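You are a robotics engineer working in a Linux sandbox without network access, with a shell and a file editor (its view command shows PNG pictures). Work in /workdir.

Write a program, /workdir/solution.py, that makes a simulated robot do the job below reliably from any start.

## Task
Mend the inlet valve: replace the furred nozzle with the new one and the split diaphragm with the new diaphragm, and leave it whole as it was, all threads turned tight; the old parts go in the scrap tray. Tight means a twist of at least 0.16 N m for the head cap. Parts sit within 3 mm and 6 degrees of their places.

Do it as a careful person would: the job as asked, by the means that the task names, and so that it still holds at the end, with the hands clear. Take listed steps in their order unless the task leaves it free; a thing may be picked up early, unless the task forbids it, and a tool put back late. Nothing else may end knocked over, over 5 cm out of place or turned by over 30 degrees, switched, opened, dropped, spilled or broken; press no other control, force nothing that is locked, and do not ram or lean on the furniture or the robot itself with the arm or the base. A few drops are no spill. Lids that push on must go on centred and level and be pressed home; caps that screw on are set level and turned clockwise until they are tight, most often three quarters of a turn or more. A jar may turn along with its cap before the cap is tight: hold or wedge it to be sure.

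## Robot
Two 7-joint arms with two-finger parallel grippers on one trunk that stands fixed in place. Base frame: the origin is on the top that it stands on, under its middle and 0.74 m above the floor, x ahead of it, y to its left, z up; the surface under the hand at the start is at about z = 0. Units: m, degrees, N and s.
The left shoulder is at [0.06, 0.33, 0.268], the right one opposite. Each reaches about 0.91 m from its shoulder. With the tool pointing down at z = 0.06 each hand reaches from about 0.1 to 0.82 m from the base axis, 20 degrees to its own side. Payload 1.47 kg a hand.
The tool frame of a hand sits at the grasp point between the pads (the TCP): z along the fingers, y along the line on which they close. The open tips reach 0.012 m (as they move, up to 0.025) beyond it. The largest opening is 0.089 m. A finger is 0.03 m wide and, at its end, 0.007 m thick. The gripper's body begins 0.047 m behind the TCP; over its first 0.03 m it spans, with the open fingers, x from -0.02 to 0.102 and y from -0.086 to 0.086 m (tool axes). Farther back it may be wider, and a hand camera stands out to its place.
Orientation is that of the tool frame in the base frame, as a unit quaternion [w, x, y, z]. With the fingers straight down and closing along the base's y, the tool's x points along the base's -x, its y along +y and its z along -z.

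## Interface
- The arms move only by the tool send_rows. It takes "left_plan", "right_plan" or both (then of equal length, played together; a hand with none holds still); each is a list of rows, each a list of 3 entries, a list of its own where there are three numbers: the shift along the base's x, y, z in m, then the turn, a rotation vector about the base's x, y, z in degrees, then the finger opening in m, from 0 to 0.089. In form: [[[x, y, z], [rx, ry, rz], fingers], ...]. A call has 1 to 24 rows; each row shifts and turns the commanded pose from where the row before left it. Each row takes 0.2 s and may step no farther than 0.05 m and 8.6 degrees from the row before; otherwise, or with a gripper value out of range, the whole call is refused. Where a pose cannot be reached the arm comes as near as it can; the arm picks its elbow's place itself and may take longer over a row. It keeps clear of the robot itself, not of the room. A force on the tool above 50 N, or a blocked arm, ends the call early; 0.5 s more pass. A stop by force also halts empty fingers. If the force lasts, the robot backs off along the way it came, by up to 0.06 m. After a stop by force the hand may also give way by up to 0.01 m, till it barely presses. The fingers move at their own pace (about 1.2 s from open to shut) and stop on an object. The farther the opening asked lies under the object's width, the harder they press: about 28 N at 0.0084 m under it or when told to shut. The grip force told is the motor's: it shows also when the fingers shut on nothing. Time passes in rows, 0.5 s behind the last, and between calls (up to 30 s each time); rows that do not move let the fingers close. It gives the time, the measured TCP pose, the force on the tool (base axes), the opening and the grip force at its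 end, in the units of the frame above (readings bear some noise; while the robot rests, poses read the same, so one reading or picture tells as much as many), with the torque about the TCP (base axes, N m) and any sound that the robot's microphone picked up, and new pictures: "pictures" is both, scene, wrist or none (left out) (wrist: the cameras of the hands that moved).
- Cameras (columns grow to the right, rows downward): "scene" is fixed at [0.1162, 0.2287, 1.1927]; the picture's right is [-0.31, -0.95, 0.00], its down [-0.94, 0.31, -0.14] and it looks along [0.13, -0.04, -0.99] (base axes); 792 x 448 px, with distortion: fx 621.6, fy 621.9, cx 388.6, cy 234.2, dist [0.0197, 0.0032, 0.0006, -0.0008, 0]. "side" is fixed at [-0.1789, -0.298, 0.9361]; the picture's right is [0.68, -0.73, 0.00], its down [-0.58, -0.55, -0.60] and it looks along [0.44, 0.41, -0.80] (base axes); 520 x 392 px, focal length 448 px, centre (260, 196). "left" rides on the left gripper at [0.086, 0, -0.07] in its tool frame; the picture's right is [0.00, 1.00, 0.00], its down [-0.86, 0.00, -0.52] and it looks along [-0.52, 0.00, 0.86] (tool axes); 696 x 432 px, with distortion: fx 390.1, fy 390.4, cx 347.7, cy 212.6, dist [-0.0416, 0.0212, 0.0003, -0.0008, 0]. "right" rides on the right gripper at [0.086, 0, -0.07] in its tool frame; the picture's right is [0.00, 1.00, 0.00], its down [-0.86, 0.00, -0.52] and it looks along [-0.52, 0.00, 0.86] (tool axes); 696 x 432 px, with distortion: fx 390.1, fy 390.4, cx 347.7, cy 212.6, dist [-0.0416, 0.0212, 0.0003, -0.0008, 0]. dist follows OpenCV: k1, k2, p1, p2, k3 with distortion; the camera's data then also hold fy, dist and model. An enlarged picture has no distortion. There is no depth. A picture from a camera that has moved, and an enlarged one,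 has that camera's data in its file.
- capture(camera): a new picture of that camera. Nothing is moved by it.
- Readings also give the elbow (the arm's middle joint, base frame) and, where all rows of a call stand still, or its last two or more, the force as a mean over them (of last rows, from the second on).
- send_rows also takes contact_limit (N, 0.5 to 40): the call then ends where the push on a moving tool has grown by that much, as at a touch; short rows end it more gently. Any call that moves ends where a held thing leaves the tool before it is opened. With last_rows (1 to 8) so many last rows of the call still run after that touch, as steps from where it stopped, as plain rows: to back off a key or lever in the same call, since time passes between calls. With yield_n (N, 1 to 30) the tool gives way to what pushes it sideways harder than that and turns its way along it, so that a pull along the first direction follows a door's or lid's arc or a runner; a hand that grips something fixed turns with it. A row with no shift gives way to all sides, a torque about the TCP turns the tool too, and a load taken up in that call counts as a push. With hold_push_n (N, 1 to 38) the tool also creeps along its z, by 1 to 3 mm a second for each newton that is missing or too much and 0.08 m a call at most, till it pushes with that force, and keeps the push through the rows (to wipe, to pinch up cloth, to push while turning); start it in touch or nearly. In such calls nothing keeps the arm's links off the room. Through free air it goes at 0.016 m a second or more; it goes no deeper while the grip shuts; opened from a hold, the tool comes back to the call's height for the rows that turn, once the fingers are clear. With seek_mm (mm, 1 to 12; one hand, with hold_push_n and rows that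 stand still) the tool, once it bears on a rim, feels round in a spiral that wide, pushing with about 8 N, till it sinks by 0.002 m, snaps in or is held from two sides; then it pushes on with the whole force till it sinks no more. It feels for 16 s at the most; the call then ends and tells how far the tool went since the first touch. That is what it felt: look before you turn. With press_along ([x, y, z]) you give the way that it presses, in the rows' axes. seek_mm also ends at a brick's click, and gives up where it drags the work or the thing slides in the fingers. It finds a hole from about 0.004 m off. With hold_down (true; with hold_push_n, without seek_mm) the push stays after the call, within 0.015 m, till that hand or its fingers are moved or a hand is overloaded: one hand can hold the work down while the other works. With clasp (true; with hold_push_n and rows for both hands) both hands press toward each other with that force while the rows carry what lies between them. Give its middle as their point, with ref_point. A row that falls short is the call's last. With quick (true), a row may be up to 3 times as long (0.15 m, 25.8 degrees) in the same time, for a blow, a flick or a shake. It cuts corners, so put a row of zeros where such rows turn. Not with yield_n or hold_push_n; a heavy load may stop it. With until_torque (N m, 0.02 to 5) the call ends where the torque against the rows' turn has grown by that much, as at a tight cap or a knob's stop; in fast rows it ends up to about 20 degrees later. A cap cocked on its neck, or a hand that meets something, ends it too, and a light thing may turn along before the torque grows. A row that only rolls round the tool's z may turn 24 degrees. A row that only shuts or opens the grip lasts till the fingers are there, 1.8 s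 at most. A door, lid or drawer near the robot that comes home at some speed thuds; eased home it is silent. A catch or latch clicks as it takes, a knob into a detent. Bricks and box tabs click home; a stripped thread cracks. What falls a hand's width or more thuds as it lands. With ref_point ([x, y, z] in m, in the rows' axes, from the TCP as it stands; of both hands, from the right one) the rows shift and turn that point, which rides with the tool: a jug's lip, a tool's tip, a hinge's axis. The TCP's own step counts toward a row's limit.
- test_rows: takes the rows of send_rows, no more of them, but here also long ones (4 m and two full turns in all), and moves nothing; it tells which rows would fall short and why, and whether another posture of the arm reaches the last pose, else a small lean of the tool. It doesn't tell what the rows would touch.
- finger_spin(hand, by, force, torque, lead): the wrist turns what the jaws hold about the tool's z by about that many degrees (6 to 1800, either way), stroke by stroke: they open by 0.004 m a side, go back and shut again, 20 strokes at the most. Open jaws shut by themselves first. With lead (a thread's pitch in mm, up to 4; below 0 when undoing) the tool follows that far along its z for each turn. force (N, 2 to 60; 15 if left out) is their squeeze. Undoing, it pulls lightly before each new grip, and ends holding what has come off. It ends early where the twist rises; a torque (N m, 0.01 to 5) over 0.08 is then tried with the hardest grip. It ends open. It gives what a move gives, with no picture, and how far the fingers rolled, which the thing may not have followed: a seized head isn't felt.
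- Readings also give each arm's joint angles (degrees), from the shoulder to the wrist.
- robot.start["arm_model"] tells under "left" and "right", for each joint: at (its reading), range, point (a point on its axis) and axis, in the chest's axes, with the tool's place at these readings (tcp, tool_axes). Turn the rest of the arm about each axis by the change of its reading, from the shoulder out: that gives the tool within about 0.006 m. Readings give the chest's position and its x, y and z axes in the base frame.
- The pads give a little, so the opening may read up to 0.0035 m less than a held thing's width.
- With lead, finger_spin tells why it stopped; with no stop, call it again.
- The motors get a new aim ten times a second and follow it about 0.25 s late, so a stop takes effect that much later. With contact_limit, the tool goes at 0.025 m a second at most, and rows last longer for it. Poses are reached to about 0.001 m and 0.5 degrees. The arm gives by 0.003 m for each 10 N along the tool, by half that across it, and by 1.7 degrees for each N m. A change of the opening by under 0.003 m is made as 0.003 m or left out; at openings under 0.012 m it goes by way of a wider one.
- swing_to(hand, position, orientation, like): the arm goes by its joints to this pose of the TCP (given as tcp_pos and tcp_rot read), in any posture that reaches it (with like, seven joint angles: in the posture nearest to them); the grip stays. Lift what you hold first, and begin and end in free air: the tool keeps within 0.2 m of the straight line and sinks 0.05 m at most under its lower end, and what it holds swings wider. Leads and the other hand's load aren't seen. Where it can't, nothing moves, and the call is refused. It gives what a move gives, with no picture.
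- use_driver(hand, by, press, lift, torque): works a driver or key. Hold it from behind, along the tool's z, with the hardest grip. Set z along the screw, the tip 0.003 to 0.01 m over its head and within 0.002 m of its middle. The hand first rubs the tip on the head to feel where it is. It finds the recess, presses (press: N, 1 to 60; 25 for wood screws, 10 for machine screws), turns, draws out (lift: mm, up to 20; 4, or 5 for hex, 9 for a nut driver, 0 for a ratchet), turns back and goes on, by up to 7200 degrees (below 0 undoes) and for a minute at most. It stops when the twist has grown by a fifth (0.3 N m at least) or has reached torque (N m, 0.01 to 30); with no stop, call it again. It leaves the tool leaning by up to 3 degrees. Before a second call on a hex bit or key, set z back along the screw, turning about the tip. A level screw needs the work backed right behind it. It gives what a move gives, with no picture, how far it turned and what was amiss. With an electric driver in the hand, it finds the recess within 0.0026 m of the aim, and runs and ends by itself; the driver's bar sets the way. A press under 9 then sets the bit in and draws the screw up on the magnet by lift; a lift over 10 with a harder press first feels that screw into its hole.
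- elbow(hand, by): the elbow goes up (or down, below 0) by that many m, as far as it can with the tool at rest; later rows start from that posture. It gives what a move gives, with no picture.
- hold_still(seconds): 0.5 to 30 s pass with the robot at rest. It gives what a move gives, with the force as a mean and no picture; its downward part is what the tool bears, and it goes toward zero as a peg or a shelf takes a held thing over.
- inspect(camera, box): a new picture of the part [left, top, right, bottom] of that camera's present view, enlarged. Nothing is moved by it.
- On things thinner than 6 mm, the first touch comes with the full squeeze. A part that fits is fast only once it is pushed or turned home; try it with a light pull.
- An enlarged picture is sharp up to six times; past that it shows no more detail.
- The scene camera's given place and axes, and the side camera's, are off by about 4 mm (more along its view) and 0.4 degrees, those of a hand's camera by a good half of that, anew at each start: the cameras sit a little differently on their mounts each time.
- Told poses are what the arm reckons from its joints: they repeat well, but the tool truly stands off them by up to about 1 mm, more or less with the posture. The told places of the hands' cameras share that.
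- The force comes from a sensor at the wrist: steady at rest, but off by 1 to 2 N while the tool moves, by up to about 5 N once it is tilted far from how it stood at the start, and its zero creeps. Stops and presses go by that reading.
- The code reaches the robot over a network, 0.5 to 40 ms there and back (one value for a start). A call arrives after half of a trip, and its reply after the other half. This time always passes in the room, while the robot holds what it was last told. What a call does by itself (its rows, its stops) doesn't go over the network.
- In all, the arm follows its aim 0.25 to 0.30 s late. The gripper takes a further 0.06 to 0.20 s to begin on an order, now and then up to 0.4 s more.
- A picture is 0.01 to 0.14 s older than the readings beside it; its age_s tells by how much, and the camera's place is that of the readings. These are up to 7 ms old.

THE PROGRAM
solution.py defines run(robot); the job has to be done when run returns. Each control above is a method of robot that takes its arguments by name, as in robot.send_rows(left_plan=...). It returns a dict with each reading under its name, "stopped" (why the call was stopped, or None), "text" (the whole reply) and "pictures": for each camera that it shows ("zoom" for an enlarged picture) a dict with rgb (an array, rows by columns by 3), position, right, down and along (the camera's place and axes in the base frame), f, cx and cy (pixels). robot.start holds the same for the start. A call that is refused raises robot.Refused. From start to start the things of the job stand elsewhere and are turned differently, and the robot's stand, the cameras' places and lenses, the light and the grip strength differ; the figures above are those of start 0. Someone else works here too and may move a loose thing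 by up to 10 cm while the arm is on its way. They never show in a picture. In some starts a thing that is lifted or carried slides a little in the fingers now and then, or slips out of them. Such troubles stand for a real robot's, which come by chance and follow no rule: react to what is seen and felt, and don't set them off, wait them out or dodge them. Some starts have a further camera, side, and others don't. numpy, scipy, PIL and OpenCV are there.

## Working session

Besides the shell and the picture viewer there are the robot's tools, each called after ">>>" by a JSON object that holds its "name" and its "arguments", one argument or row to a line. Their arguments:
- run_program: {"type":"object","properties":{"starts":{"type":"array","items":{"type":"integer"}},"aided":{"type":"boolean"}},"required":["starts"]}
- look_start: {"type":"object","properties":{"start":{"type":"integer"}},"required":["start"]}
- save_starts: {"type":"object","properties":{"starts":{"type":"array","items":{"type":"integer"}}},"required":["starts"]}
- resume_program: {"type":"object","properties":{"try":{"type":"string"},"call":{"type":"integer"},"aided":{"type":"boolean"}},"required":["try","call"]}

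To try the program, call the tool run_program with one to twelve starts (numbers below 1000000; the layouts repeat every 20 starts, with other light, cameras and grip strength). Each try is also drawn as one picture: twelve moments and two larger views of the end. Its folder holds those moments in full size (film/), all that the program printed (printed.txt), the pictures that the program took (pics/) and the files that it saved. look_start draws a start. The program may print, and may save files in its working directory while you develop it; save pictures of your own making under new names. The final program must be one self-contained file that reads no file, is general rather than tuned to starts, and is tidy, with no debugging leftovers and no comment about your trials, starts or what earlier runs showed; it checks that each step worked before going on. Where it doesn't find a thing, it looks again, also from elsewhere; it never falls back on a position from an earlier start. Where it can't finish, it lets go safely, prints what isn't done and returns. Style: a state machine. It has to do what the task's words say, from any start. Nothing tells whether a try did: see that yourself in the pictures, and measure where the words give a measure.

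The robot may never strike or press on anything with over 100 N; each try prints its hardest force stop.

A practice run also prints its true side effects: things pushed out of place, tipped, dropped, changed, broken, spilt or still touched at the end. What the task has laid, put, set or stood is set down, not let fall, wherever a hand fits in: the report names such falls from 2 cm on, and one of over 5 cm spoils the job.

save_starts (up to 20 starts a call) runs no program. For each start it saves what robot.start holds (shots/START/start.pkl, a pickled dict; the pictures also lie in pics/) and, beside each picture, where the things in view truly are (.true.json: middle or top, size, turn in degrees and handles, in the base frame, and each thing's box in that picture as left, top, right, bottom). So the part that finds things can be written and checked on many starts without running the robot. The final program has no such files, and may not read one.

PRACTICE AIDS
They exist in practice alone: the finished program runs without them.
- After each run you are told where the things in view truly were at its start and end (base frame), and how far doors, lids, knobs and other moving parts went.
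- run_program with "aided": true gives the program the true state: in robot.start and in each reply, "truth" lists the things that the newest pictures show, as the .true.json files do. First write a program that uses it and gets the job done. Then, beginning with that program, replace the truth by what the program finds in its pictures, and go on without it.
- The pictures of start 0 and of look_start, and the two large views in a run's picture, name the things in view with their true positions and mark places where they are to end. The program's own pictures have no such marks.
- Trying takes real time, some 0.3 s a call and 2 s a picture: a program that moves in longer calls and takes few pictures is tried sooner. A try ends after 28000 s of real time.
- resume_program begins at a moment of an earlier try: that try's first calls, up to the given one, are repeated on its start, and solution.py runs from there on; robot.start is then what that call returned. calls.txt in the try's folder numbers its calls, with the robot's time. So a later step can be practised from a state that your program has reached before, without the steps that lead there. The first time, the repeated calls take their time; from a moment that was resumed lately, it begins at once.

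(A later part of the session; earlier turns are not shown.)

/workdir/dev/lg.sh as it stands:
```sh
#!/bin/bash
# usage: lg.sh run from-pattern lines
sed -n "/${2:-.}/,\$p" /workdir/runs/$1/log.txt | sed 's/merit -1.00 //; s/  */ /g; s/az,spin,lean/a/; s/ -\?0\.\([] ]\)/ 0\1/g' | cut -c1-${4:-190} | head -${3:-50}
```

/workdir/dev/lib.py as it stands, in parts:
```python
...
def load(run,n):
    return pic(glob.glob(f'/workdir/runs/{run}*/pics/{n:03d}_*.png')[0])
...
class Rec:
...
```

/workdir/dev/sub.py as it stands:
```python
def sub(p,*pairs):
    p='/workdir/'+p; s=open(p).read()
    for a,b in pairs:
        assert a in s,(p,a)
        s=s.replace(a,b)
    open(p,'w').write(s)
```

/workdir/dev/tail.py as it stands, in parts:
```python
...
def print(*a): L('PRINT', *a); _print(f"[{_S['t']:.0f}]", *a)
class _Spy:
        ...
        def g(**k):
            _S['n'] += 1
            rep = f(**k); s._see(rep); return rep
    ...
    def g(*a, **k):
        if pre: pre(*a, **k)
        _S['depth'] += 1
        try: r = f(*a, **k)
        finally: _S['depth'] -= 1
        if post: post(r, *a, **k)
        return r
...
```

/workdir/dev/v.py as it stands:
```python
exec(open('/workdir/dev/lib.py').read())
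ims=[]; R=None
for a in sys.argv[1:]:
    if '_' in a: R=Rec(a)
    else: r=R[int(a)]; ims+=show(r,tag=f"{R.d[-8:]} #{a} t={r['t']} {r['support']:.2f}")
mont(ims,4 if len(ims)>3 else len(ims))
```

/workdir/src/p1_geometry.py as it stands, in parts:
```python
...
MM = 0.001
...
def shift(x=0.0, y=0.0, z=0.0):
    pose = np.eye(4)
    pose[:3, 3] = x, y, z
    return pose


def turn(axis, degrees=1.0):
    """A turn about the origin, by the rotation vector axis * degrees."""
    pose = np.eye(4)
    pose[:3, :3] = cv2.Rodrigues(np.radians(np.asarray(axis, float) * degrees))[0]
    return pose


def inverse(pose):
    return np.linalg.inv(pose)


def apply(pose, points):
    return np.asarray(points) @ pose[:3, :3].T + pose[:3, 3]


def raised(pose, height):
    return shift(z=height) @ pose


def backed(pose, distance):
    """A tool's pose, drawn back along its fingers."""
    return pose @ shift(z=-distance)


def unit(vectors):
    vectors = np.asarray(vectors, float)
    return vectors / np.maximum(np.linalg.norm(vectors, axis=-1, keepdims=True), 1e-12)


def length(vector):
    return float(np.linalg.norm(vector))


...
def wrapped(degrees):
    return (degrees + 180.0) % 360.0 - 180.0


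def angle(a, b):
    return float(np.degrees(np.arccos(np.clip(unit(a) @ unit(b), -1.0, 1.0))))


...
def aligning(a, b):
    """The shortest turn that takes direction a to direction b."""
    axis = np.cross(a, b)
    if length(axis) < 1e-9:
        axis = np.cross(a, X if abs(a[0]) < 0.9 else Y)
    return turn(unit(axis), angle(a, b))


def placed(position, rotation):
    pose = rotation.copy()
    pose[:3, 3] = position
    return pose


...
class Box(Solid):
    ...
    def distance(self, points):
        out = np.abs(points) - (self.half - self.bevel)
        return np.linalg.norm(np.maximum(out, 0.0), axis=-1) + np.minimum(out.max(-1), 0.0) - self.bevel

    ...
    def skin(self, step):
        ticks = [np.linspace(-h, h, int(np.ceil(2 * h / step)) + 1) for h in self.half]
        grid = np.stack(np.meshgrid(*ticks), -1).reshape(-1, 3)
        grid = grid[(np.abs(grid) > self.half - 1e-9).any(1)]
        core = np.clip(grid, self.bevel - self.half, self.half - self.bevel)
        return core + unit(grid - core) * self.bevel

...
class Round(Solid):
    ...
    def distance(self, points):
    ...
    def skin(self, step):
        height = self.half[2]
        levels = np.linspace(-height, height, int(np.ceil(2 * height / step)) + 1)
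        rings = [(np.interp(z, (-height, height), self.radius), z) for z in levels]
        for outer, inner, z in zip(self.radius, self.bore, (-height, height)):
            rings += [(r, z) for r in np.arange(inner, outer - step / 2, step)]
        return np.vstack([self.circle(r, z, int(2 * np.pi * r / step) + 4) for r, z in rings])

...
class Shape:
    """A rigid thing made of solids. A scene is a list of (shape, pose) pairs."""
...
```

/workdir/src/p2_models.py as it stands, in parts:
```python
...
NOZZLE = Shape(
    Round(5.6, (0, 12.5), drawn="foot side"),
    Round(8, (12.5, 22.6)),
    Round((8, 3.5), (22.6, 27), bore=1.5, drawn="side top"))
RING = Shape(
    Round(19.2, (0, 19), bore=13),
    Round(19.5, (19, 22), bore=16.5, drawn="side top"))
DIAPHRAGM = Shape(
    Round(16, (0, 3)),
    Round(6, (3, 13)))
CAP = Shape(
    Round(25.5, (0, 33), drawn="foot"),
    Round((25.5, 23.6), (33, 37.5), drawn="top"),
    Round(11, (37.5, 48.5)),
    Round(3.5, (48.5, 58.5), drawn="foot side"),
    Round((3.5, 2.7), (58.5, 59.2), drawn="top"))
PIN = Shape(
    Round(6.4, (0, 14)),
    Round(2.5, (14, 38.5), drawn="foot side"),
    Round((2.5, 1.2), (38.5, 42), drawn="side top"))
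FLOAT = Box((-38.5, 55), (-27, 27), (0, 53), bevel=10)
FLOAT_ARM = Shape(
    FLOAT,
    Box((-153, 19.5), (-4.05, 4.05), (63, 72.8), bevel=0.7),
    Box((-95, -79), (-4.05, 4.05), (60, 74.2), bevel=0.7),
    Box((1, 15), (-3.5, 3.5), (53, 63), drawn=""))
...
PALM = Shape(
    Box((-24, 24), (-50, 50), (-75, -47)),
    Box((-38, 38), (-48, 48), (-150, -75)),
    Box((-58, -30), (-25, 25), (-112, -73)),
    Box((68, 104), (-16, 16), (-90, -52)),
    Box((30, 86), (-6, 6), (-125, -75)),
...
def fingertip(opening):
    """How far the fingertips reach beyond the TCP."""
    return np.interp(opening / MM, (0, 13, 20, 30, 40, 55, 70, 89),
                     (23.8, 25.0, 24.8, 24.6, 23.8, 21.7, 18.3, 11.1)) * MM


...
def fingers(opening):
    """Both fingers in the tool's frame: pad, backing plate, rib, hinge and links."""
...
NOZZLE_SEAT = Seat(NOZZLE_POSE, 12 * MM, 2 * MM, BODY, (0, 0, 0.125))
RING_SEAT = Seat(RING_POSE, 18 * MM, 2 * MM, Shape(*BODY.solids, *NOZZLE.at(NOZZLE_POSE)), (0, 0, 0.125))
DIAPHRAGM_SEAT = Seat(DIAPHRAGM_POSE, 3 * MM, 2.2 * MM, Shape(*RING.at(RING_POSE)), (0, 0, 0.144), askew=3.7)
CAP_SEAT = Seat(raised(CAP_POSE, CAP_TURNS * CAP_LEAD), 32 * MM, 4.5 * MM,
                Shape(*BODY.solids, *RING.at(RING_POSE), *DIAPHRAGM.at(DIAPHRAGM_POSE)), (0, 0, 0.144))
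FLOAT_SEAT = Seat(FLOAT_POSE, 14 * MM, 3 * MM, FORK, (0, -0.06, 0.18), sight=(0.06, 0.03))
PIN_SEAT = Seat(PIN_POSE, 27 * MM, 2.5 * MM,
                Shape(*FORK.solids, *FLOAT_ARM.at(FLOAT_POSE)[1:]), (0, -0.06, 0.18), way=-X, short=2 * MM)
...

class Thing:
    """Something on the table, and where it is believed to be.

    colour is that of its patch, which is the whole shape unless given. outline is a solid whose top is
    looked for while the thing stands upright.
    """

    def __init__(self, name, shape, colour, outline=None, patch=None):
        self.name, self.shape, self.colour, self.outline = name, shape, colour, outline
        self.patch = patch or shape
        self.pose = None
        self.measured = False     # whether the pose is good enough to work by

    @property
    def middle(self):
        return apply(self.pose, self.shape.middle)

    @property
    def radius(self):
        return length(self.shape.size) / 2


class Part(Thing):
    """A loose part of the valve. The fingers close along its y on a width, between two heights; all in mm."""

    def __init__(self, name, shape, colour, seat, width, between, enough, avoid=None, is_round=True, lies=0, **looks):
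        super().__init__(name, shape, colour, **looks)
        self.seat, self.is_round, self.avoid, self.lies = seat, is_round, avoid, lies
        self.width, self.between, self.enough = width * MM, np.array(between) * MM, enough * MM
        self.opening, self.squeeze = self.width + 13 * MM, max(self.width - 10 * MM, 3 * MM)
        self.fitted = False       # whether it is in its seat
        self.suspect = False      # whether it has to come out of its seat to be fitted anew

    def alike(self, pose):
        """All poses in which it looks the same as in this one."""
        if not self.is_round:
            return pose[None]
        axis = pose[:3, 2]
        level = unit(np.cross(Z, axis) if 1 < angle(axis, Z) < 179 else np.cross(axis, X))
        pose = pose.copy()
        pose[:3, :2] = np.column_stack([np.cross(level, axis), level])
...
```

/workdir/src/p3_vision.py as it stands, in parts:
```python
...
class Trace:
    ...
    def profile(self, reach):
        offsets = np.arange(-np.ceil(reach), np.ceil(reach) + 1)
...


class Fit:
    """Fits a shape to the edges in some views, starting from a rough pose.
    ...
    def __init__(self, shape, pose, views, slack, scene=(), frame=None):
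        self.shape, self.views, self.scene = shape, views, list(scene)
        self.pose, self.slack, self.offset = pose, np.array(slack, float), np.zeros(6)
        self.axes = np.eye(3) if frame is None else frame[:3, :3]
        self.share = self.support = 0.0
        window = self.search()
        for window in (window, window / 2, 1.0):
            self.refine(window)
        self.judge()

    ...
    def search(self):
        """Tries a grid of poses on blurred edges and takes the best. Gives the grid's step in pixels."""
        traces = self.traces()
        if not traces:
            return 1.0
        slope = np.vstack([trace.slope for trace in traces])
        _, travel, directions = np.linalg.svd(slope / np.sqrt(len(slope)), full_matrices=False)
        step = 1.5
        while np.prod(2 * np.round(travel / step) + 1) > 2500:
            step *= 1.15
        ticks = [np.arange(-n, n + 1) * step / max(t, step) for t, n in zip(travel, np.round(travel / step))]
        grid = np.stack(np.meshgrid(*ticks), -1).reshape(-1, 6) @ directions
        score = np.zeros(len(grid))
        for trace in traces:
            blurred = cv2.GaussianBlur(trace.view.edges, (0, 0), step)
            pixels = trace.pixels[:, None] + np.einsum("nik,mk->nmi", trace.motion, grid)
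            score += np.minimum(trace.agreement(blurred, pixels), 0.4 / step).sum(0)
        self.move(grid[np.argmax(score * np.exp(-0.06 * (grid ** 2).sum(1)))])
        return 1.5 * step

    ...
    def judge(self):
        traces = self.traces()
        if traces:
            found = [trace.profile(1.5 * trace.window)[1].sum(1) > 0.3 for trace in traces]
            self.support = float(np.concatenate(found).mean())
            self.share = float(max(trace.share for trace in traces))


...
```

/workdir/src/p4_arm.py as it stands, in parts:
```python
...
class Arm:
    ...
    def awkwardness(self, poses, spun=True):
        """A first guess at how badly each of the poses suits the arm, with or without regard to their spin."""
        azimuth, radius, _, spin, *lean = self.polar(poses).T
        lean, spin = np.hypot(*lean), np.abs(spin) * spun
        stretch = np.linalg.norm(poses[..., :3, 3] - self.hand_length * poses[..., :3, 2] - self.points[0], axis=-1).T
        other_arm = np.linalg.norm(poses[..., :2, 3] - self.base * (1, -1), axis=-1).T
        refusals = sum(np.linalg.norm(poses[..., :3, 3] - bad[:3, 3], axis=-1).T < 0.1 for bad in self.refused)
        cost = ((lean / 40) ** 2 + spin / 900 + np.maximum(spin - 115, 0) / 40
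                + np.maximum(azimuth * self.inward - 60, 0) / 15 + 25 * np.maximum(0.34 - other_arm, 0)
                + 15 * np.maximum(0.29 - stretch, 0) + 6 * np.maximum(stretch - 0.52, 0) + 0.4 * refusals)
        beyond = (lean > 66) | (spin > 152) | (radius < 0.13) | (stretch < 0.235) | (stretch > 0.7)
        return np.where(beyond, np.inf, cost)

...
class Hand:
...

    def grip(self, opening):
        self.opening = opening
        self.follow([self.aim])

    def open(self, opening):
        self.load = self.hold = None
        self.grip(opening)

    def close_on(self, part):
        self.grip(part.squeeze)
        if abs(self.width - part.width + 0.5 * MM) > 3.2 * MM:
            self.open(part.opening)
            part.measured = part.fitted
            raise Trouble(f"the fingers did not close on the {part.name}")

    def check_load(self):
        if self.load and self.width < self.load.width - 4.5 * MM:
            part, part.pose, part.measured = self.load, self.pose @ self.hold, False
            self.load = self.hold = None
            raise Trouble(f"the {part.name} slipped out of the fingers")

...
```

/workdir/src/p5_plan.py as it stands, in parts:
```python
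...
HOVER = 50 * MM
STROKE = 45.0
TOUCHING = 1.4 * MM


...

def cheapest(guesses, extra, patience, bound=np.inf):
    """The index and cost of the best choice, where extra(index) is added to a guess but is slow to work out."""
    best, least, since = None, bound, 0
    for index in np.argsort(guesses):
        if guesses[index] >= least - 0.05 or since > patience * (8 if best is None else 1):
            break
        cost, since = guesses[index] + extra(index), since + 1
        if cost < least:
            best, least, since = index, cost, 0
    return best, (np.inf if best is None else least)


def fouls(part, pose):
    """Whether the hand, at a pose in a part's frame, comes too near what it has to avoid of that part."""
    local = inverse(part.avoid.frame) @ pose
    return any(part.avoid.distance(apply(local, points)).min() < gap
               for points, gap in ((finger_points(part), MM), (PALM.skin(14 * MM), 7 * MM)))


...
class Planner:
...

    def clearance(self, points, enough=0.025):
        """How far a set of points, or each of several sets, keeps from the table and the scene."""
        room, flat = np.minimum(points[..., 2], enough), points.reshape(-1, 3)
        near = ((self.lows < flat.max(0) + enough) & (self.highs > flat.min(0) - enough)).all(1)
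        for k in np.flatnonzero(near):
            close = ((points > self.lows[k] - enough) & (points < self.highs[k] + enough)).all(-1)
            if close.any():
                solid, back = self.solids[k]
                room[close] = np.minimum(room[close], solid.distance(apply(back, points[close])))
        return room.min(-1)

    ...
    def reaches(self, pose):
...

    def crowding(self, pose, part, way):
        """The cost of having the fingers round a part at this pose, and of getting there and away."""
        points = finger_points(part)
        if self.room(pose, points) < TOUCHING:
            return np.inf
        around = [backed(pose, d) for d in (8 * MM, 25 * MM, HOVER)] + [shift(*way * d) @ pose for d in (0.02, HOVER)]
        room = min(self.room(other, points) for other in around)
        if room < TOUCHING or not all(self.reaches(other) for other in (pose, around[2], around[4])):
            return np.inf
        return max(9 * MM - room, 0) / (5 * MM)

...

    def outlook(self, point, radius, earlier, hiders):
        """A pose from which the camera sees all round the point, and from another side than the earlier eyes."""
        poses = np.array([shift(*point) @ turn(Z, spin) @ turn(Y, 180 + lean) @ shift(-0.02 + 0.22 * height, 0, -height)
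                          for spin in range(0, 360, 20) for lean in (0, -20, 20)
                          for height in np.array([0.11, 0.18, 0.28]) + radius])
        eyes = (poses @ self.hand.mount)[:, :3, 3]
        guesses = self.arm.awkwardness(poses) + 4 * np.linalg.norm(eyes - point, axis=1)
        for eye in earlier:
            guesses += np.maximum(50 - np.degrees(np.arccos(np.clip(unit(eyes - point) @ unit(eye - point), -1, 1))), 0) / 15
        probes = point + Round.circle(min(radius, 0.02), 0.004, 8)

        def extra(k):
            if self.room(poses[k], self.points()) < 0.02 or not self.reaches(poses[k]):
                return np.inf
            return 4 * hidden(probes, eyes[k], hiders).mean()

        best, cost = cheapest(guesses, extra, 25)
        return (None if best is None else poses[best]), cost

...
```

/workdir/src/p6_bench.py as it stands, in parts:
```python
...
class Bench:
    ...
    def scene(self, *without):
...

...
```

```bash
cd /workdir; cp -r src /tmp/src019; cat > dev/t33.py <<'EOF'
exec(open('/workdir/dev/lib.py').read())
import collections
res=collections.defaultdict(list)
rng=np.random.default_rng(0)
for run in sorted(glob.glob('/workdir/runs/019_*')):
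    R=Rec(run)
    for k,f in enumerate(R.f):
        if len(f['shape'])!=4 or f['shape'][0][0]!='Box' or abs(f['shape'][0][1]['half'][0]-0.04675)>1e-4 or len(f['views'])!=1: continue
        r=R[k]; t=f['truth'].get('float arm')
        kind={(4,4,0,0,0,3):'loose',(4,4,0,0,0,2):'seat'}.get(tuple(f['slack']),'load')
        if t is None: continue
        true=np.array(t['centre']); ax=r['pose'][:3,0]
        e0=(apply(r['pose'],FLOAT_ARM.middle)-true)@ax
        base=shift(*-ax*e0)@r['start'] if abs(e0)>0.003 else r['start']
        for off in (0,-12,-7,7,12):
            st=shift(*ax*off*MM)@base
            sl=(11,0.3,6,0,10,0) if kind=='load' else (11,11,0,0,0,f['slack'][5])
            t0=time.time(); g=Fit(r['shape'],st,r['views'],sl,r['scene'],r['frame'])
            d=(apply(g.pose,FLOAT_ARM.middle)-true)*1000
            res[kind,off].append((d@ax,d@r['pose'][:3,1],d[2],g.support,time.time()-t0))
for k,v in sorted(res.items()):
    v=np.array(v); bad=np.abs(v[:,0])>3
    print(k,len(v),'bad',bad.sum(),v[bad,0].round(),'mean',v[~bad].mean(0),'sd',v[~bad].std(0))
EOF
python3 dev/t33.py
```

```text
('load', -12) 28 bad 28 [-10. -10.  -9. -11. -11.  -8.  -7. -11.  -9. -16.  -9.  -7. -11. -11.  -8. -11. -12. -13.  -9. -11. -10. -14.  -7. -10. -11. -10. -12. -10.] mean [nan nan nan nan nan] sd [nan nan nan nan nan]
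('load', -7) 28 bad 23 [ -6.  -5.  -4.  -6.  -7.  -6.  -7.  -5.  -4.  -7.  -5.  -9.  -6.  -7.  -7.  -3.  -3.  -7.  -4. -10.  -6.  -6.  -6.] mean [-1.61 -0.02  0.91  0.89  0.09] sd [1.04 0.25 0.25 0.04 0.01]
('load', 0) 28 bad 1 [8.] mean [-0.01  0.01  0.96  0.91  0.13] sd [0.41 0.41 0.38 0.03 0.02]
('load', 7) 28 bad 3 [ 4.  6. 11.] mean [0.04 0.   0.95 0.91 0.1 ] sd [0.42 0.42 0.36 0.03 0.02]
('load', 12) 28 bad 5 [10. 13.  8. 14. 16.] mean [0.06 0.02 0.97 0.91 0.1 ] sd [0.38 0.41 0.36 0.03 0.02]
('loose', -12) 27 bad 3 [ -5. -11.  -4.] mean [0.45 0.17 0.1  0.97 0.1 ] sd [0.65 0.42 0.   0.02 0.02]
('loose', -7) 27 bad 1 [-3.] mean [0.64 0.17 0.1  0.96 0.1 ] sd [0.42 0.4  0.   0.03 0.02]
('loose', 0) 27 bad 1 [-3.] mean [0.67 0.17 0.1  0.96 0.15] sd [0.4  0.4  0.   0.03 0.03]
('loose', 7) 27 bad 1 [23.] mean [0.68 0.17 0.1  0.96 0.11] sd [0.41 0.4  0.   0.03 0.02]
('loose', 12) 27 bad 3 [11. 10. 23.] mean [0.72 0.18 0.1  0.96 0.12] sd [0.39 0.4  0.   0.03 0.03]
('seat', -12) 22 bad 8 [-6. -9. -9. -5. -7. -5. -6. -5.] mean [ 0.36 -0.45 -0.33  0.92  0.09] sd [0.59 0.45 1.05 0.04 0.03]
('seat', -7) 22 bad 1 [-9.] mean [ 0.59 -0.27 -0.38  0.93  0.1 ] sd [0.61 0.51 0.96 0.04 0.03]
('seat', 0) 22 bad 0 [] mean [ 0.56 -0.43 -0.58  0.92  0.15] sd [0.64 0.88 1.33 0.05 0.03]
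('seat', 7) 22 bad 0 [] mean [ 0.59 -0.43 -0.58  0.92  0.1 ] sd [0.62 0.88 1.33 0.05 0.03]
('seat', 12) 22 bad 4 [ 7. 11. 10.  9.] mean [ 0.57 -0.51 -0.29  0.92  0.1 ] sd [0.56 0.93 1.16 0.05 0.03]/workdir/dev/t33.py:23: RuntimeWarning: Mean of empty slice.
  print(k,len(v),'bad',bad.sum(),v[bad,0].round(),'mean',v[~bad].mean(0),'sd',v[~bad].std(0))
numpy/_core/_methods.py:136: RuntimeWarning: invalid value encountered in divide
  ret = um.true_divide(
numpy/_core/_methods.py:222: RuntimeWarning: Degrees of freedom <= 0 for slice
  ret = _var(a, axis=axis, dtype=dtype, out=out, ddof=ddof,
numpy/_core/_methods.py:180: RuntimeWarning: invalid value encountered in divide
  arrmean = um.true_divide(arrmean, div, out=arrmean,
numpy/_core/_methods.py:211: RuntimeWarning: invalid value encountered in divide
  ret = um.true_divide(
```

```bash
cd /workdir; python3 - <<'EOF'
exec(open('dev/sub.py').read())
sub('src/p3_vision.py',("""        _, travel, directions = np.linalg.svd(slope / np.sqrt(len(slope)), full_matrices=False)
""","""        directions = np.linalg.svd(slope, full_matrices=False)[2]
        travel = 0.7 * np.percentile(np.abs(slope @ directions.T), 97, axis=0)
"""))
EOF
python3 dev/t33.py 2>/dev/null
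```

```text
('load', -12) 28 bad 28 [-10. -10.  -7. -11. -11. -10.  -7. -10.  -9. -11.  -9.  -8. -11. -11.  -5. -11. -15. -13.  -9.  -9. -10.  -7.  -7. -10. -11. -10. -12.  -6.] mean [nan nan nan nan nan] sd [nan nan nan nan nan]
('load', -7) 28 bad 19 [ -4.  -5. -11.  -7.  -9.  -9. -10.  -8. -11.  -9.  -9. -10.  -7.  -7. -10.  -6.  -6.  -7.  -6.] mean [-0.05  0.07  0.63  0.89  0.09] sd [0.41 0.32 0.28 0.04 0.01]
('load', 0) 28 bad 0 [] mean [-0.02  0.01  0.94  0.91  0.15] sd [0.4  0.4  0.37 0.03 0.02]
('load', 7) 28 bad 5 [8. 6. 7. 8. 7.] mean [0.07 0.02 0.97 0.9  0.12] sd [0.35 0.4  0.39 0.04 0.02]
('load', 12) 28 bad 5 [11. 13.  9. 14. 16.] mean [0.02 0.02 0.93 0.91 0.1 ] sd [0.42 0.41 0.36 0.04 0.01]
('loose', -12) 27 bad 2 [-11.  -4.] mean [0.59 0.16 0.1  0.97 0.11] sd [0.39 0.41 0.   0.03 0.01]
('loose', -7) 27 bad 1 [-11.] mean [0.63 0.17 0.1  0.96 0.1 ] sd [0.42 0.4  0.   0.03 0.01]
('loose', 0) 27 bad 0 [] mean [0.53 2.99 0.1  0.93 0.18] sd [ 0.78 14.39  0.    0.16  0.03]
('loose', 7) 27 bad 1 [20.] mean [0.68 0.17 0.1  0.96 0.14] sd [0.4  0.4  0.   0.03 0.03]
('loose', 12) 27 bad 2 [10. 23.] mean [0.72 0.16 0.1  0.96 0.15] sd [0.4  0.41 0.   0.03 0.02]
('seat', -12) 22 bad 2 [-9. -7.] mean [ 0.45 -0.45 -0.55  0.92  0.13] sd [0.71 0.9  1.35 0.05 0.03]
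('seat', -7) 22 bad 0 [] mean [ 0.53 -0.43 -0.58  0.92  0.13] sd [0.67 0.88 1.33 0.05 0.02]
('seat', 0) 22 bad 0 [] mean [ 0.56 -0.43 -0.58  0.92  0.19] sd [0.63 0.88 1.33 0.05 0.02]
('seat', 7) 22 bad 0 [] mean [ 0.59 -0.43 -0.58  0.92  0.14] sd [0.62 0.88 1.33 0.05 0.02]
('seat', 12) 22 bad 4 [ 7. 11. 10. 12.] mean [ 0.57 -0.51 -0.29  0.92  0.15] sd [0.57 0.93 1.16 0.05 0.01]
```

```bash
cd /workdir; python3 - <<'EOF'
exec(open('dev/sub.py').read())
sub('src/p3_vision.py',("""            found = [trace.profile(1.5 * trace.window)[1].sum(1) > 0.3 for trace in traces]
            self.support = float(np.concatenate(found).mean())
""","""            found = np.concatenate([trace.profile(1.5 * trace.window)[1].sum(1) > 0.3 for trace in traces])
            weights = np.linalg.svd(np.vstack([trace.slope for trace in traces])[:, self.slack > 0], False)[0][found]
            self.support, self.weakest = float(found.mean()), float(np.linalg.eigvalsh(weights.T @ weights)[0])
"""),("self.share = self.support = 0.0","self.share = self.support = self.weakest = 0.0"))
EOF
cat > dev/t34.py <<'EOF'
exec(open('/workdir/dev/lib.py').read())
import collections
res=collections.defaultdict(list)
for run in sorted(glob.glob('/workdir/runs/019_*')):
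    R=Rec(run)
    for k,f in enumerate(R.f):
        if len(f['views'])>2: continue
        r=R[k]
        g=Fit(r['shape'],r['start'],r['views'],r['slack'],r['scene'],r['frame'])
        m=r['shape'].middle
        d=length(apply(g.pose,m)-apply(r['pose'],m))*1000
        if d>1 and len(f['views'])==1: print(run[-2:],k,f.get('name'),f['slack'],round(d,1),round(f['support'],2),round(g.support,2))
        if f.get('merit',0)>0.35: res[f['name'],len(f['views'])].append((g.weakest,g.support,int(run[-2:]),k))
for k,v in sorted(res.items()):
    v=np.array(sorted(v)); print(k,len(v),'median',np.median(v[:,:2],0),'low',' '.join(f'{a:.2f}/{b:.2f}({c:.0f}#{d:.0f})' for a,b,c,d in v[:(12 if 'float' in k[0] else 4)]))
EOF
python3 dev/t34.py 2>&1 | tail -60
```

```text
30 43 scrap tray (4, 4, 0, 0, 0, 3) 2.7 0.79 0.78
33 142 None (3, 3, 0, 0, 0, 0) 1.7 0.54 0.88
33 147 pivot pin (4, 4, 0, 0, 0, 2) 1.1 0.4 0.42
33 165 pivot pin (4, 4, 0, 0, 0, 2) 4.6 0.26 0.22
47 68 new diaphragm (4, 4, 0, 0, 0, 2) 2.0 0.46 0.46
47 71 None (0.3, 0.3, 6, 0, 10, 0) 1.9 0.55 0.5
('float arm', 1) 48 median [0.82 0.95] low 0.15/0.72(33#137) 0.18/0.69(33#152) 0.22/0.84(33#89) 0.22/0.84(33#90) 0.26/0.92(49#79) 0.26/0.87(33#93) 0.29/0.86(33#138) 0.29/0.86(33#85) 0.52/0.89(33#141) 0.64/0.92(30#37) 0.64/0.86(36#89) 0.65/0.87(35#89)
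('float arm', 2) 6 median [0.22 0.49] low 0.08/0.37(47#108) 0.08/0.45(47#104) 0.15/0.33(47#106) 0.30/0.53(47#107) 0.38/0.59(47#105) 0.69/0.87(47#103)
('furred nozzle', 1) 22 median [0.83 0.9 ] low 0.59/0.75(48#56) 0.66/0.77(42#89) 0.69/0.78(47#120) 0.72/0.80(30#86)
('furred nozzle', 2) 3 median [0.4  0.66] low 0.38/0.64(48#54) 0.40/0.66(48#51) 0.40/0.66(48#53)
('head cap', 1) 32 median [0.73 0.8 ] low 0.60/0.66(36#73) 0.61/0.76(33#78) 0.61/0.71(49#73) 0.66/0.76(33#41)
('new diaphragm', 1) 29 median [0.77 0.86] low 0.27/0.46(47#68) 0.60/0.71(59#67) 0.61/0.77(34#64) 0.64/0.81(59#71)
('new diaphragm', 2) 63 median [0.85 0.94] low 0.14/0.28(59#32) 0.72/0.83(47#27) 0.73/0.84(47#31) 0.73/0.84(47#30)
('new nozzle', 1) 36 median [0.86 0.91] low 0.73/0.82(40#63) 0.75/0.82(40#81) 0.75/0.84(40#83) 0.75/0.83(40#66)
('new nozzle', 2) 82 median [0.82 0.89] low 0.13/0.34(40#89) 0.19/0.40(40#59) 0.28/0.47(59#23) 0.51/0.77(32#25)
('pivot pin', 1) 51 median [0.83 0.93] low 0.26/0.42(33#147) 0.36/0.67(36#91) 0.38/0.69(30#83) 0.40/0.70(34#84)
('pivot pin', 2) 75 median [0.6  0.84] low 0.01/0.45(33#217) 0.07/0.16(33#214) 0.09/0.38(33#177) 0.10/0.40(33#176)
('scrap tray', 1) 33 median [0.66 0.79] low 0.48/0.78(30#43) 0.56/0.78(42#44) 0.58/0.71(35#50) 0.58/0.70(33#50)
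('seat ring', 1) 35 median [0.84 0.88] low 0.77/0.87(47#88) 0.77/0.87(59#62) 0.78/0.87(33#67) 0.79/0.87(30#48)
('split diaphragm', 1) 22 median [0.89 0.92] low 0.79/0.84(36#88) 0.82/0.89(42#90) 0.84/0.90(47#46) 0.85/0.92(34#45)
```

```bash
cd /workdir; python3 dev/v.py 019_start49 79 019_start36 89 019_start30 37 019_start47 103; dev/lg.sh 019_start49 'FIT float' 18
```

```text
 747.1 c484 70s == FIT float arm
 747.1 c484 70s choose float arm right p=[ 495.2 -287.7 43.3] a=[ 6. 84. 0 0.] hold [49. 0 6.2] pitch 0
 753.0 c488 71s sight_loose float arm #79 sup 0.92 share 0.70 merit 0.92 moved [ 0.1 -1.3 0 0. 0 0. ] err [ 0.3 -3.1 0.1] tilt 0/0 yaw -90.0|0/-90.0
 757.9 c491 71s closed float arm w=53.9 F=[-0.3 0 0.3]
 759.0 c492 71s place right p=[ 231.1 -172.7 153.3] a=[43. 48. 0 0.]
 764.9 c496 71s sight_seat float arm #80 sup 0.76 share 0.89 moved [-0.5 0.2 0 0. 0 0. ] valve err [ 0.5 -0.4] yaw 0.08
 764.9 c497 71s sight_load float arm #81 sup 0.82 share 0.52 moved [-0. -0.2 -1. 0 -0.3 0 ] err [-0.2 -2.5 0.3] tilt 0/0 yaw -89.7|5/-90.0 
 771.8 c499 71s feel True left [ 0 -0.2 5.5] F [-0.7 -0.9 0.2] right p=[ 230.7 -172.7 155.8] a=[43. 48. 0 0.]
 775.7 c503 71s seated float arm True #82 sup 0.94 merit 0.94 host 0.67/0.14 off [ 0.5 -0.5] [ 0.5 0 ] err [ 0.7 -0.5 0.1] tilt 0/0 yaw -89.4|0/-90.0
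 775.7 c503 71s == FIT pivot pin
 775.7 c503 72s choose pivot pin right p=[ 371.8 -159. 26.9] a=[29. 61. 0 -0.] hold [26. 0 20.5] pitch 90
 781.0 c507 73s sight_loose pivot pin #84 sup 0.97 share 1.00 merit 0.97 moved [ 0.1 0.2 0 0. 0 -0. ] err [ 1.1 -0.9 -0.6] tilt 90/90 yaw 89.6|90/0.0
 785.9 c510 73s closed pivot pin w=12.8 F=[-0.2 -0.2 -0.1]
 787.0 c511 73s place right p=[201. -85.5 197.5] a=[ 60. -60. 0 -0.]
 792.6 c515 73s sight_seat pivot pin #85 sup 0.87 share 0.28 moved [-0.7 0.2 0 0. 0 0. ] valve err [-0.3 -0.2] yaw 0.08
 792.6 c516 73s sight_load pivot pin #86 sup 0.90 share 1.00 moved [ 0.1 0 -1. 0 1.4 0 ] err [ 0.4 -0.3 0.5] tilt 90/90 yaw -178.8|0/-90.0 
 803.7 c519 73s feel True left [-1.7 0.7 0 ] F [-1.1 -0.1 0.2] right p=[201.6 -84.6 197.5] a=[ 60. -60. 0 -0.]
 807.6 c523 73s seated pivot pin True #87 sup 0.81 merit 0.81 host 0.90/0.80 off [1.3 0.5] [1.3 0.6] err [0.7 0.3 0 ] tilt 90/94 yaw -0.0|-0/-89.0
```

View /tmp/a.png

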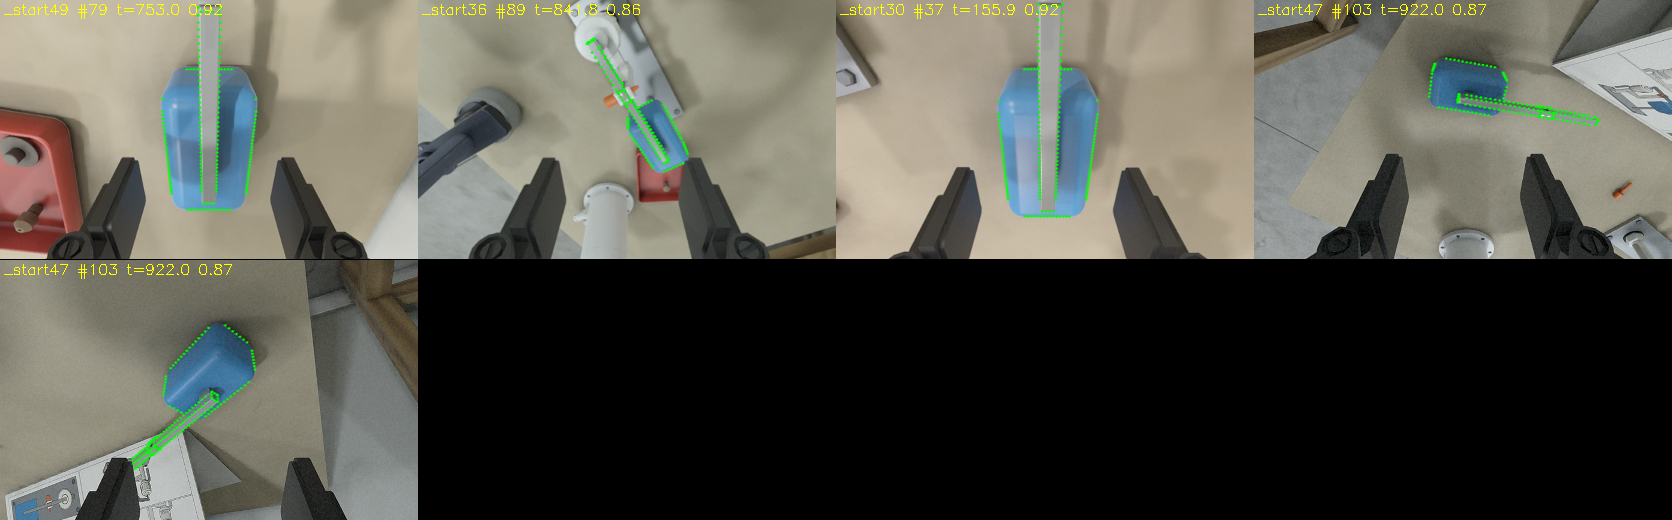

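```bash
cd /workdir; python3 - <<'EOF'
exec(open('dev/sub.py').read())
s=open('src/p2_models.py').read()
s=s[:s.index('class Thing:')]+'''class Thing:
    """Something on the table, and where it is believed to be.

    colour is that of its patch, which is the whole shape unless given. outline is a solid whose top is
    looked for while the thing stands upright.
    """

    def __init__(self, name, shape, colour, outline=None, patch=None):
        self.name, self.shape, self.colour, self.outline = name, shape, colour, outline
        self.patch = patch or shape
        self.radius = length(shape.size) / 2
        self.slack = (max(self.radius / 15 / MM, 4),) * 2 + (0, 0, 0, 3)    # for a fit where it is believed to rest
        self.pose = None
        self.measured = False     # whether the pose is good enough to work by

    @property
    def middle(self):
        return apply(self.pose, self.shape.middle)


class Grip:
    """A way to hold a part. In the given frame the fingers close along y on a width, between two heights,
    and enough of that span should lie on the pads; all in mm. The hand has to keep off the solid avoid."""

    def __init__(self, width, between, enough, avoid=None, frame=None):
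        self.width, self.between, self.enough = width * MM, np.array(between) * MM, enough * MM
        self.avoid, self.frame = avoid, np.eye(4) if frame is None else frame
        self.opening, self.squeeze = self.width + 13 * MM, max(self.width - 10 * MM, 3 * MM)


class Kind(NamedTuple):
    """A kind of loose part. Tilts are in degrees, about y for a round part and about x for the float arm."""
    shape: Shape
    seat: Seat
    grips: tuple             # the usual one first
    rests: tuple             # the tilts at which it lies still, the usual one first
    tips: tuple = ()         # tilts from which it falls into its usual rest
    is_round: bool = True
    patch: Shape = None


KINDS = {
    "nozzle": Kind(NOZZLE, NOZZLE_SEAT, (Grip(16, (12.5, 22.5), 9),), (0, 90)),
    "ring": Kind(RING, RING_SEAT, (Grip(39, (0, 22), 14),), (0, 90, 180), (30,)),
    "diaphragm": Kind(DIAPHRAGM, DIAPHRAGM_SEAT, (Grip(12, (3, 13), 7, DIAPHRAGM.solids[0]), Grip(32, (0, 3), 3)),
                      (0, 135, 180), (30, 45)),
    "cap": Kind(CAP, CAP_SEAT, (Grip(51, (4, 33), 22),), (0, 90), (30,)),
    "pin": Kind(PIN, PIN_SEAT, (Grip(13, (0, 14), 11),), (90, 0)),
    "float": Kind(FLOAT_ARM, FLOAT_SEAT,
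                  (Grip(54, (12, 43), 20, FLOAT_ARM.solids[1]),
                   *(Grip(53, (-17, 17), 20, FLOAT_ARM.solids[1], shift(0.037, 0, 0.0265) @ turn(X, side))
                     for side in (-90, 90))),
                  (0, 90), (28,), is_round=False, patch=Shape(FLOAT))}


class Part(Thing):
    """A loose part of the valve."""

    def __init__(self, name, kind, colour):
        self.kind = kind = KINDS[kind]
        super().__init__(name, kind.shape, colour, patch=kind.patch)
        self.seat, self.is_round = kind.seat, kind.is_round
        self.grip = kind.grips[0]     # the grip in use
        self.fitted = False           # whether it is in its seat
        self.suspect = False          # whether it has to come out of its seat to be fitted anew
        self.awkward = False          # whether it has to be laid down anew before it can go where it belongs

    def alike(self, pose):
        """All poses in which it looks the same as in this one."""
        if not self.is_round:
            return pose[None]
        axis = pose[:3, 2]
        level = unit(np.cross(Z, axis) if 1 < angle(axis, Z) < 179 else np.cross(axis, X))
        pose = pose.copy()
        pose[:3, :2] = np.column_stack([np.cross(level, axis), level])
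        return np.array([pose @ turn(Z, spin) for spin in range(0, 360, 15)])

    def resting(self, tilts):
        """Its poses on the table, with its middle over the origin, when tipped either way by each of the tilts."""
        poses = [turn(Y if self.is_round else X, tilt) @ shift(*-self.shape.middle)
                 for tilt in sorted({wrapped(side * tilt) for tilt in tilts for side in (-1, 1)})]
        return [raised(pose, -apply(pose, self.shape.corners)[:, 2].min()) for pose in poses]

    def settled(self, pose, levels):
        """The pose made exact where the part seems to lie still on one of the levels, or None."""
        middle, pose = apply(pose, self.shape.middle), self.alike(pose)[0]
        rest = min(self.resting(self.kind.rests), key=lambda rest: angle(rest[2, :3], pose[2, :3]))
        up, height = pose[:3, :3] @ rest[2, :3], apply(rest, self.shape.middle)[2]
        level = min(levels, key=lambda level: abs(level + height - middle[2]))
        if angle(up, Z) > 7 or abs(level + height - middle[2]) > 4 * MM:
            return None
        return placed((*middle[:2], level + height), aligning(up, Z) @ pose) @ shift(*-self.shape.middle)
'''
open('src/p2_models.py','w').write(s)

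sub('src/p4_arm.py',
("""        self.grip(part.squeeze)
        if abs(self.width - part.width + 0.5 * MM) > 3.2 * MM:
            self.open(part.opening)""","""        self.set_fingers(part.grip.squeeze)
        if abs(self.width - part.grip.width + 0.5 * MM) > 3.2 * MM:
            self.open(part.grip.opening)"""),
("def grip(self, opening):","def set_fingers(self, opening):"),("self.grip(opening)","self.set_fingers(opening)"),
("self.load.width - 4.5","self.load.grip.width - 4.5"),
("        beyond = (lean > 66) | (spin > 152) | (radius < 0.13) | (stretch < 0.235) | (stretch > 0.7)",
 "        beyond = (lean > 66) | (spin > 152) | (radius < 0.13) | (other_arm < 0.18) | (stretch < 0.235) | (stretch > 0.7)"))

s=open('src/p5_plan.py').read()
a,b=s.index('def fouls'),s.index('    def clearance')
s=s[:a]+'''def fouls(grip, pose):
    """Whether the hand, at a pose in a part's frame, comes too near what it has to avoid of that part."""
    local = inverse(grip.avoid.frame) @ pose
    return any(grip.avoid.distance(apply(local, points)).min() < gap
               for points, gap in ((finger_points(grip), MM), (PALM.skin(14 * MM), 7 * MM)))


@lru_cache(maxsize=None)
def grasps(grip, is_round):
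    """The tool's poses in a part's frame that give the pads enough of it, each with a cost."""
    found = []
    heights = np.linspace(*grip.between, 41)
    flips, pitches = ((0,), range(-180, 180, 15)) if is_round else ((0, 180), (-15, 0, 15))
    for flip, pitch, ahead, deep in itertools.product(flips, pitches, range(-15, 16, 3), np.arange(-3, 16, 1.5)):
        pose = (shift(z=heights.mean()) @ turn(Z, flip) @ turn(Y, 180 + pitch)
                @ shift(ahead * MM, 0, deep * MM - fingertip(grip.width)))
        x, _, z = apply(inverse(pose), np.outer(heights, Z)).T
        inside = np.minimum(15 * MM - np.abs(x), fingertip(grip.width) - MM - z)
        held, pose = (inside > 0).mean() * np.ptp(heights), grip.frame @ pose
        if held < 0.55 * grip.enough or inside.max() < 3 * MM or (grip.avoid and fouls(grip, pose)):
            continue
        found.append((pose, 2 * max(1 - held / grip.enough, 0) + 0.4 * max(1 - inside.max() / (7 * MM), 0)
                      + abs(ahead) / 60 + abs(deep) / 200 + flip / 90))
    return np.array([pose for pose, _ in found]), np.array([cost for _, cost in found])


@lru_cache(maxsize=None)
def finger_points(grip):
    """Points on the fingers, both open for a grip and shut."""
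    return np.vstack([fingers(round(opening, 4)).skin(4.5 * MM) for opening in (grip.opening, grip.width)])


@lru_cache(maxsize=None)
def tip_points(grip):
    """A few points on the ends of the fingers, both open for a grip and shut."""
    return np.array([(x * MM, side * (opening / 2 + y * MM), fingertip(opening) - z * MM)
                     for opening, y in ((grip.width, 2), (grip.opening, 7)) for side in (-1, 1)
                     for x, z in ((-16, 20), (-16, 0), (-6, 0), (6, 0), (16, 0), (16, 20))])


class Planner:
    """Chooses grips and paths that keep a hand clear of the table and of the things in a scene."""

    def __init__(self, hand, scene):
        self.hand, self.arm = hand, hand.arm
        self.least = -MM if hand.load else 1.4 * MM     # the least room round a part; less will do once it is held
        self.solids = [(solid, inverse(pose @ solid.frame)) for shape, pose in scene for solid in shape.solids]
        hulls = [apply(pose, hull) for shape, pose in scene for hull in shape.hulls]
        self.lows, self.highs = np.array([h.min(0) for h in hulls]), np.array([h.max(0) for h in hulls])

'''+s[b:]
a,b=s.index('    def crowding'),s.index('    def outlook')
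s=s[:a]+'''    def crowding(self, pose, grip, way):
        """The cost of having the fingers round a part at this pose, and of getting there and away."""
        points = finger_points(grip)
        if self.room(pose, points) < self.least:
            return np.inf
        around = [backed(pose, d) for d in (8 * MM, 25 * MM, HOVER)] + [shift(*way * d) @ pose for d in (0.02, HOVER)]
        room = min(self.room(other, points) for other in (pose, *around))
        if room < self.least or not all(self.reaches(other) for other in (pose, around[2], around[4])):
            return np.inf
        return max(9 * MM - room, 0) / (5 * MM)

    def guesses(self, places, grasp, grip):
        """A quick estimate of what each of the places costs, which rules out most of those that leave no room."""
        poses = places.poses @ grasp
        lowest = (poses[:, 2, :3] @ PALM.corners.T).min(1) + poses[:, 2, 3]
        costs = np.where(lowest < 4 * MM, np.inf, self.arm.awkwardness(poses) + places.costs)
        best = np.argsort(costs)[:min(np.isfinite(costs).sum(), 72)]
        result = np.full(len(poses), np.inf)
        if len(best):
            tips = tip_points(grip) @ poses[best, :3, :3].transpose(0, 2, 1) + poses[best, None, :3, 3]
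            result[best] = np.where(self.clearance(tips, 3 * MM) < self.least, np.inf, costs[best])
        return result

    def visit(self, places, grasp, grip):
        """The best of the places for a part that is held with this grasp, and its cost."""
        best, cost = cheapest(self.guesses(places, grasp, grip),
                              lambda k: self.crowding(places.poses[k] @ grasp, grip, places.way), 6)
        return (None if best is None else places.poses[best]), cost

    def pick(self, part, grip, starts, goals, bound):
        """The best way to pick a part up from one of the starts so that it can be put in one of the goals."""
        poses, costs = grasps(grip, part.is_round)
        guesses = np.full((len(poses), 2), np.inf)
        guesses[:, 0] = [self.guesses(starts, pose, grip).min() for pose in poses]
        for k in np.flatnonzero(costs + guesses[:, 0] < bound):
            guesses[k, 1] = self.guesses(goals, poses[k], grip).min()
        found = {}

        def extra(k):
            found[k], cost = self.visit(starts, poses[k], grip)
            return cost if found[k] is None else cost + self.visit(goals, poses[k], grip)[1] - guesses[k].sum()

        best, cost = cheapest(costs + guesses.sum(1), extra, 20, bound)
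        return None if best is None else Pick(self.hand, grip, found[best], found[best] @ poses[best], cost)

    def twisting_grip(self, cap):
        """The tool's pose on the cap in the middle of a stroke, and the cost."""
        grasp = shift(z=cap.grip.between.mean() + fingertip(cap.grip.width) - 3 * MM) @ turn(Y, 180)
        strokes = np.array([cap.alike(cap.pose) @ turn(Z, by) @ grasp for by in (0, -STROKE, STROKE)])
        best, cost = cheapest(self.arm.awkwardness(strokes).max(1),
                              lambda k: max(self.crowding(other, cap.grip, Z) for other in strokes[:, k]), 24)
        return (None if best is None else strokes[0, best]), cost

'''+s[b:]
s=s.replace("TOUCHING = 1.4 * MM\n","").replace('''def cheapest(''','''class Pick(NamedTuple):
    """A way to pick a part up."""
    hand: Hand
    grip: Grip
    start: np.ndarray     # the part's pose
    tool: np.ndarray      # the tool's pose
    cost: float


def cheapest(''')
open('src/p5_plan.py','w').write(s)
EOF
git status 2>/dev/null | head -1
```

```text
(no output)
```

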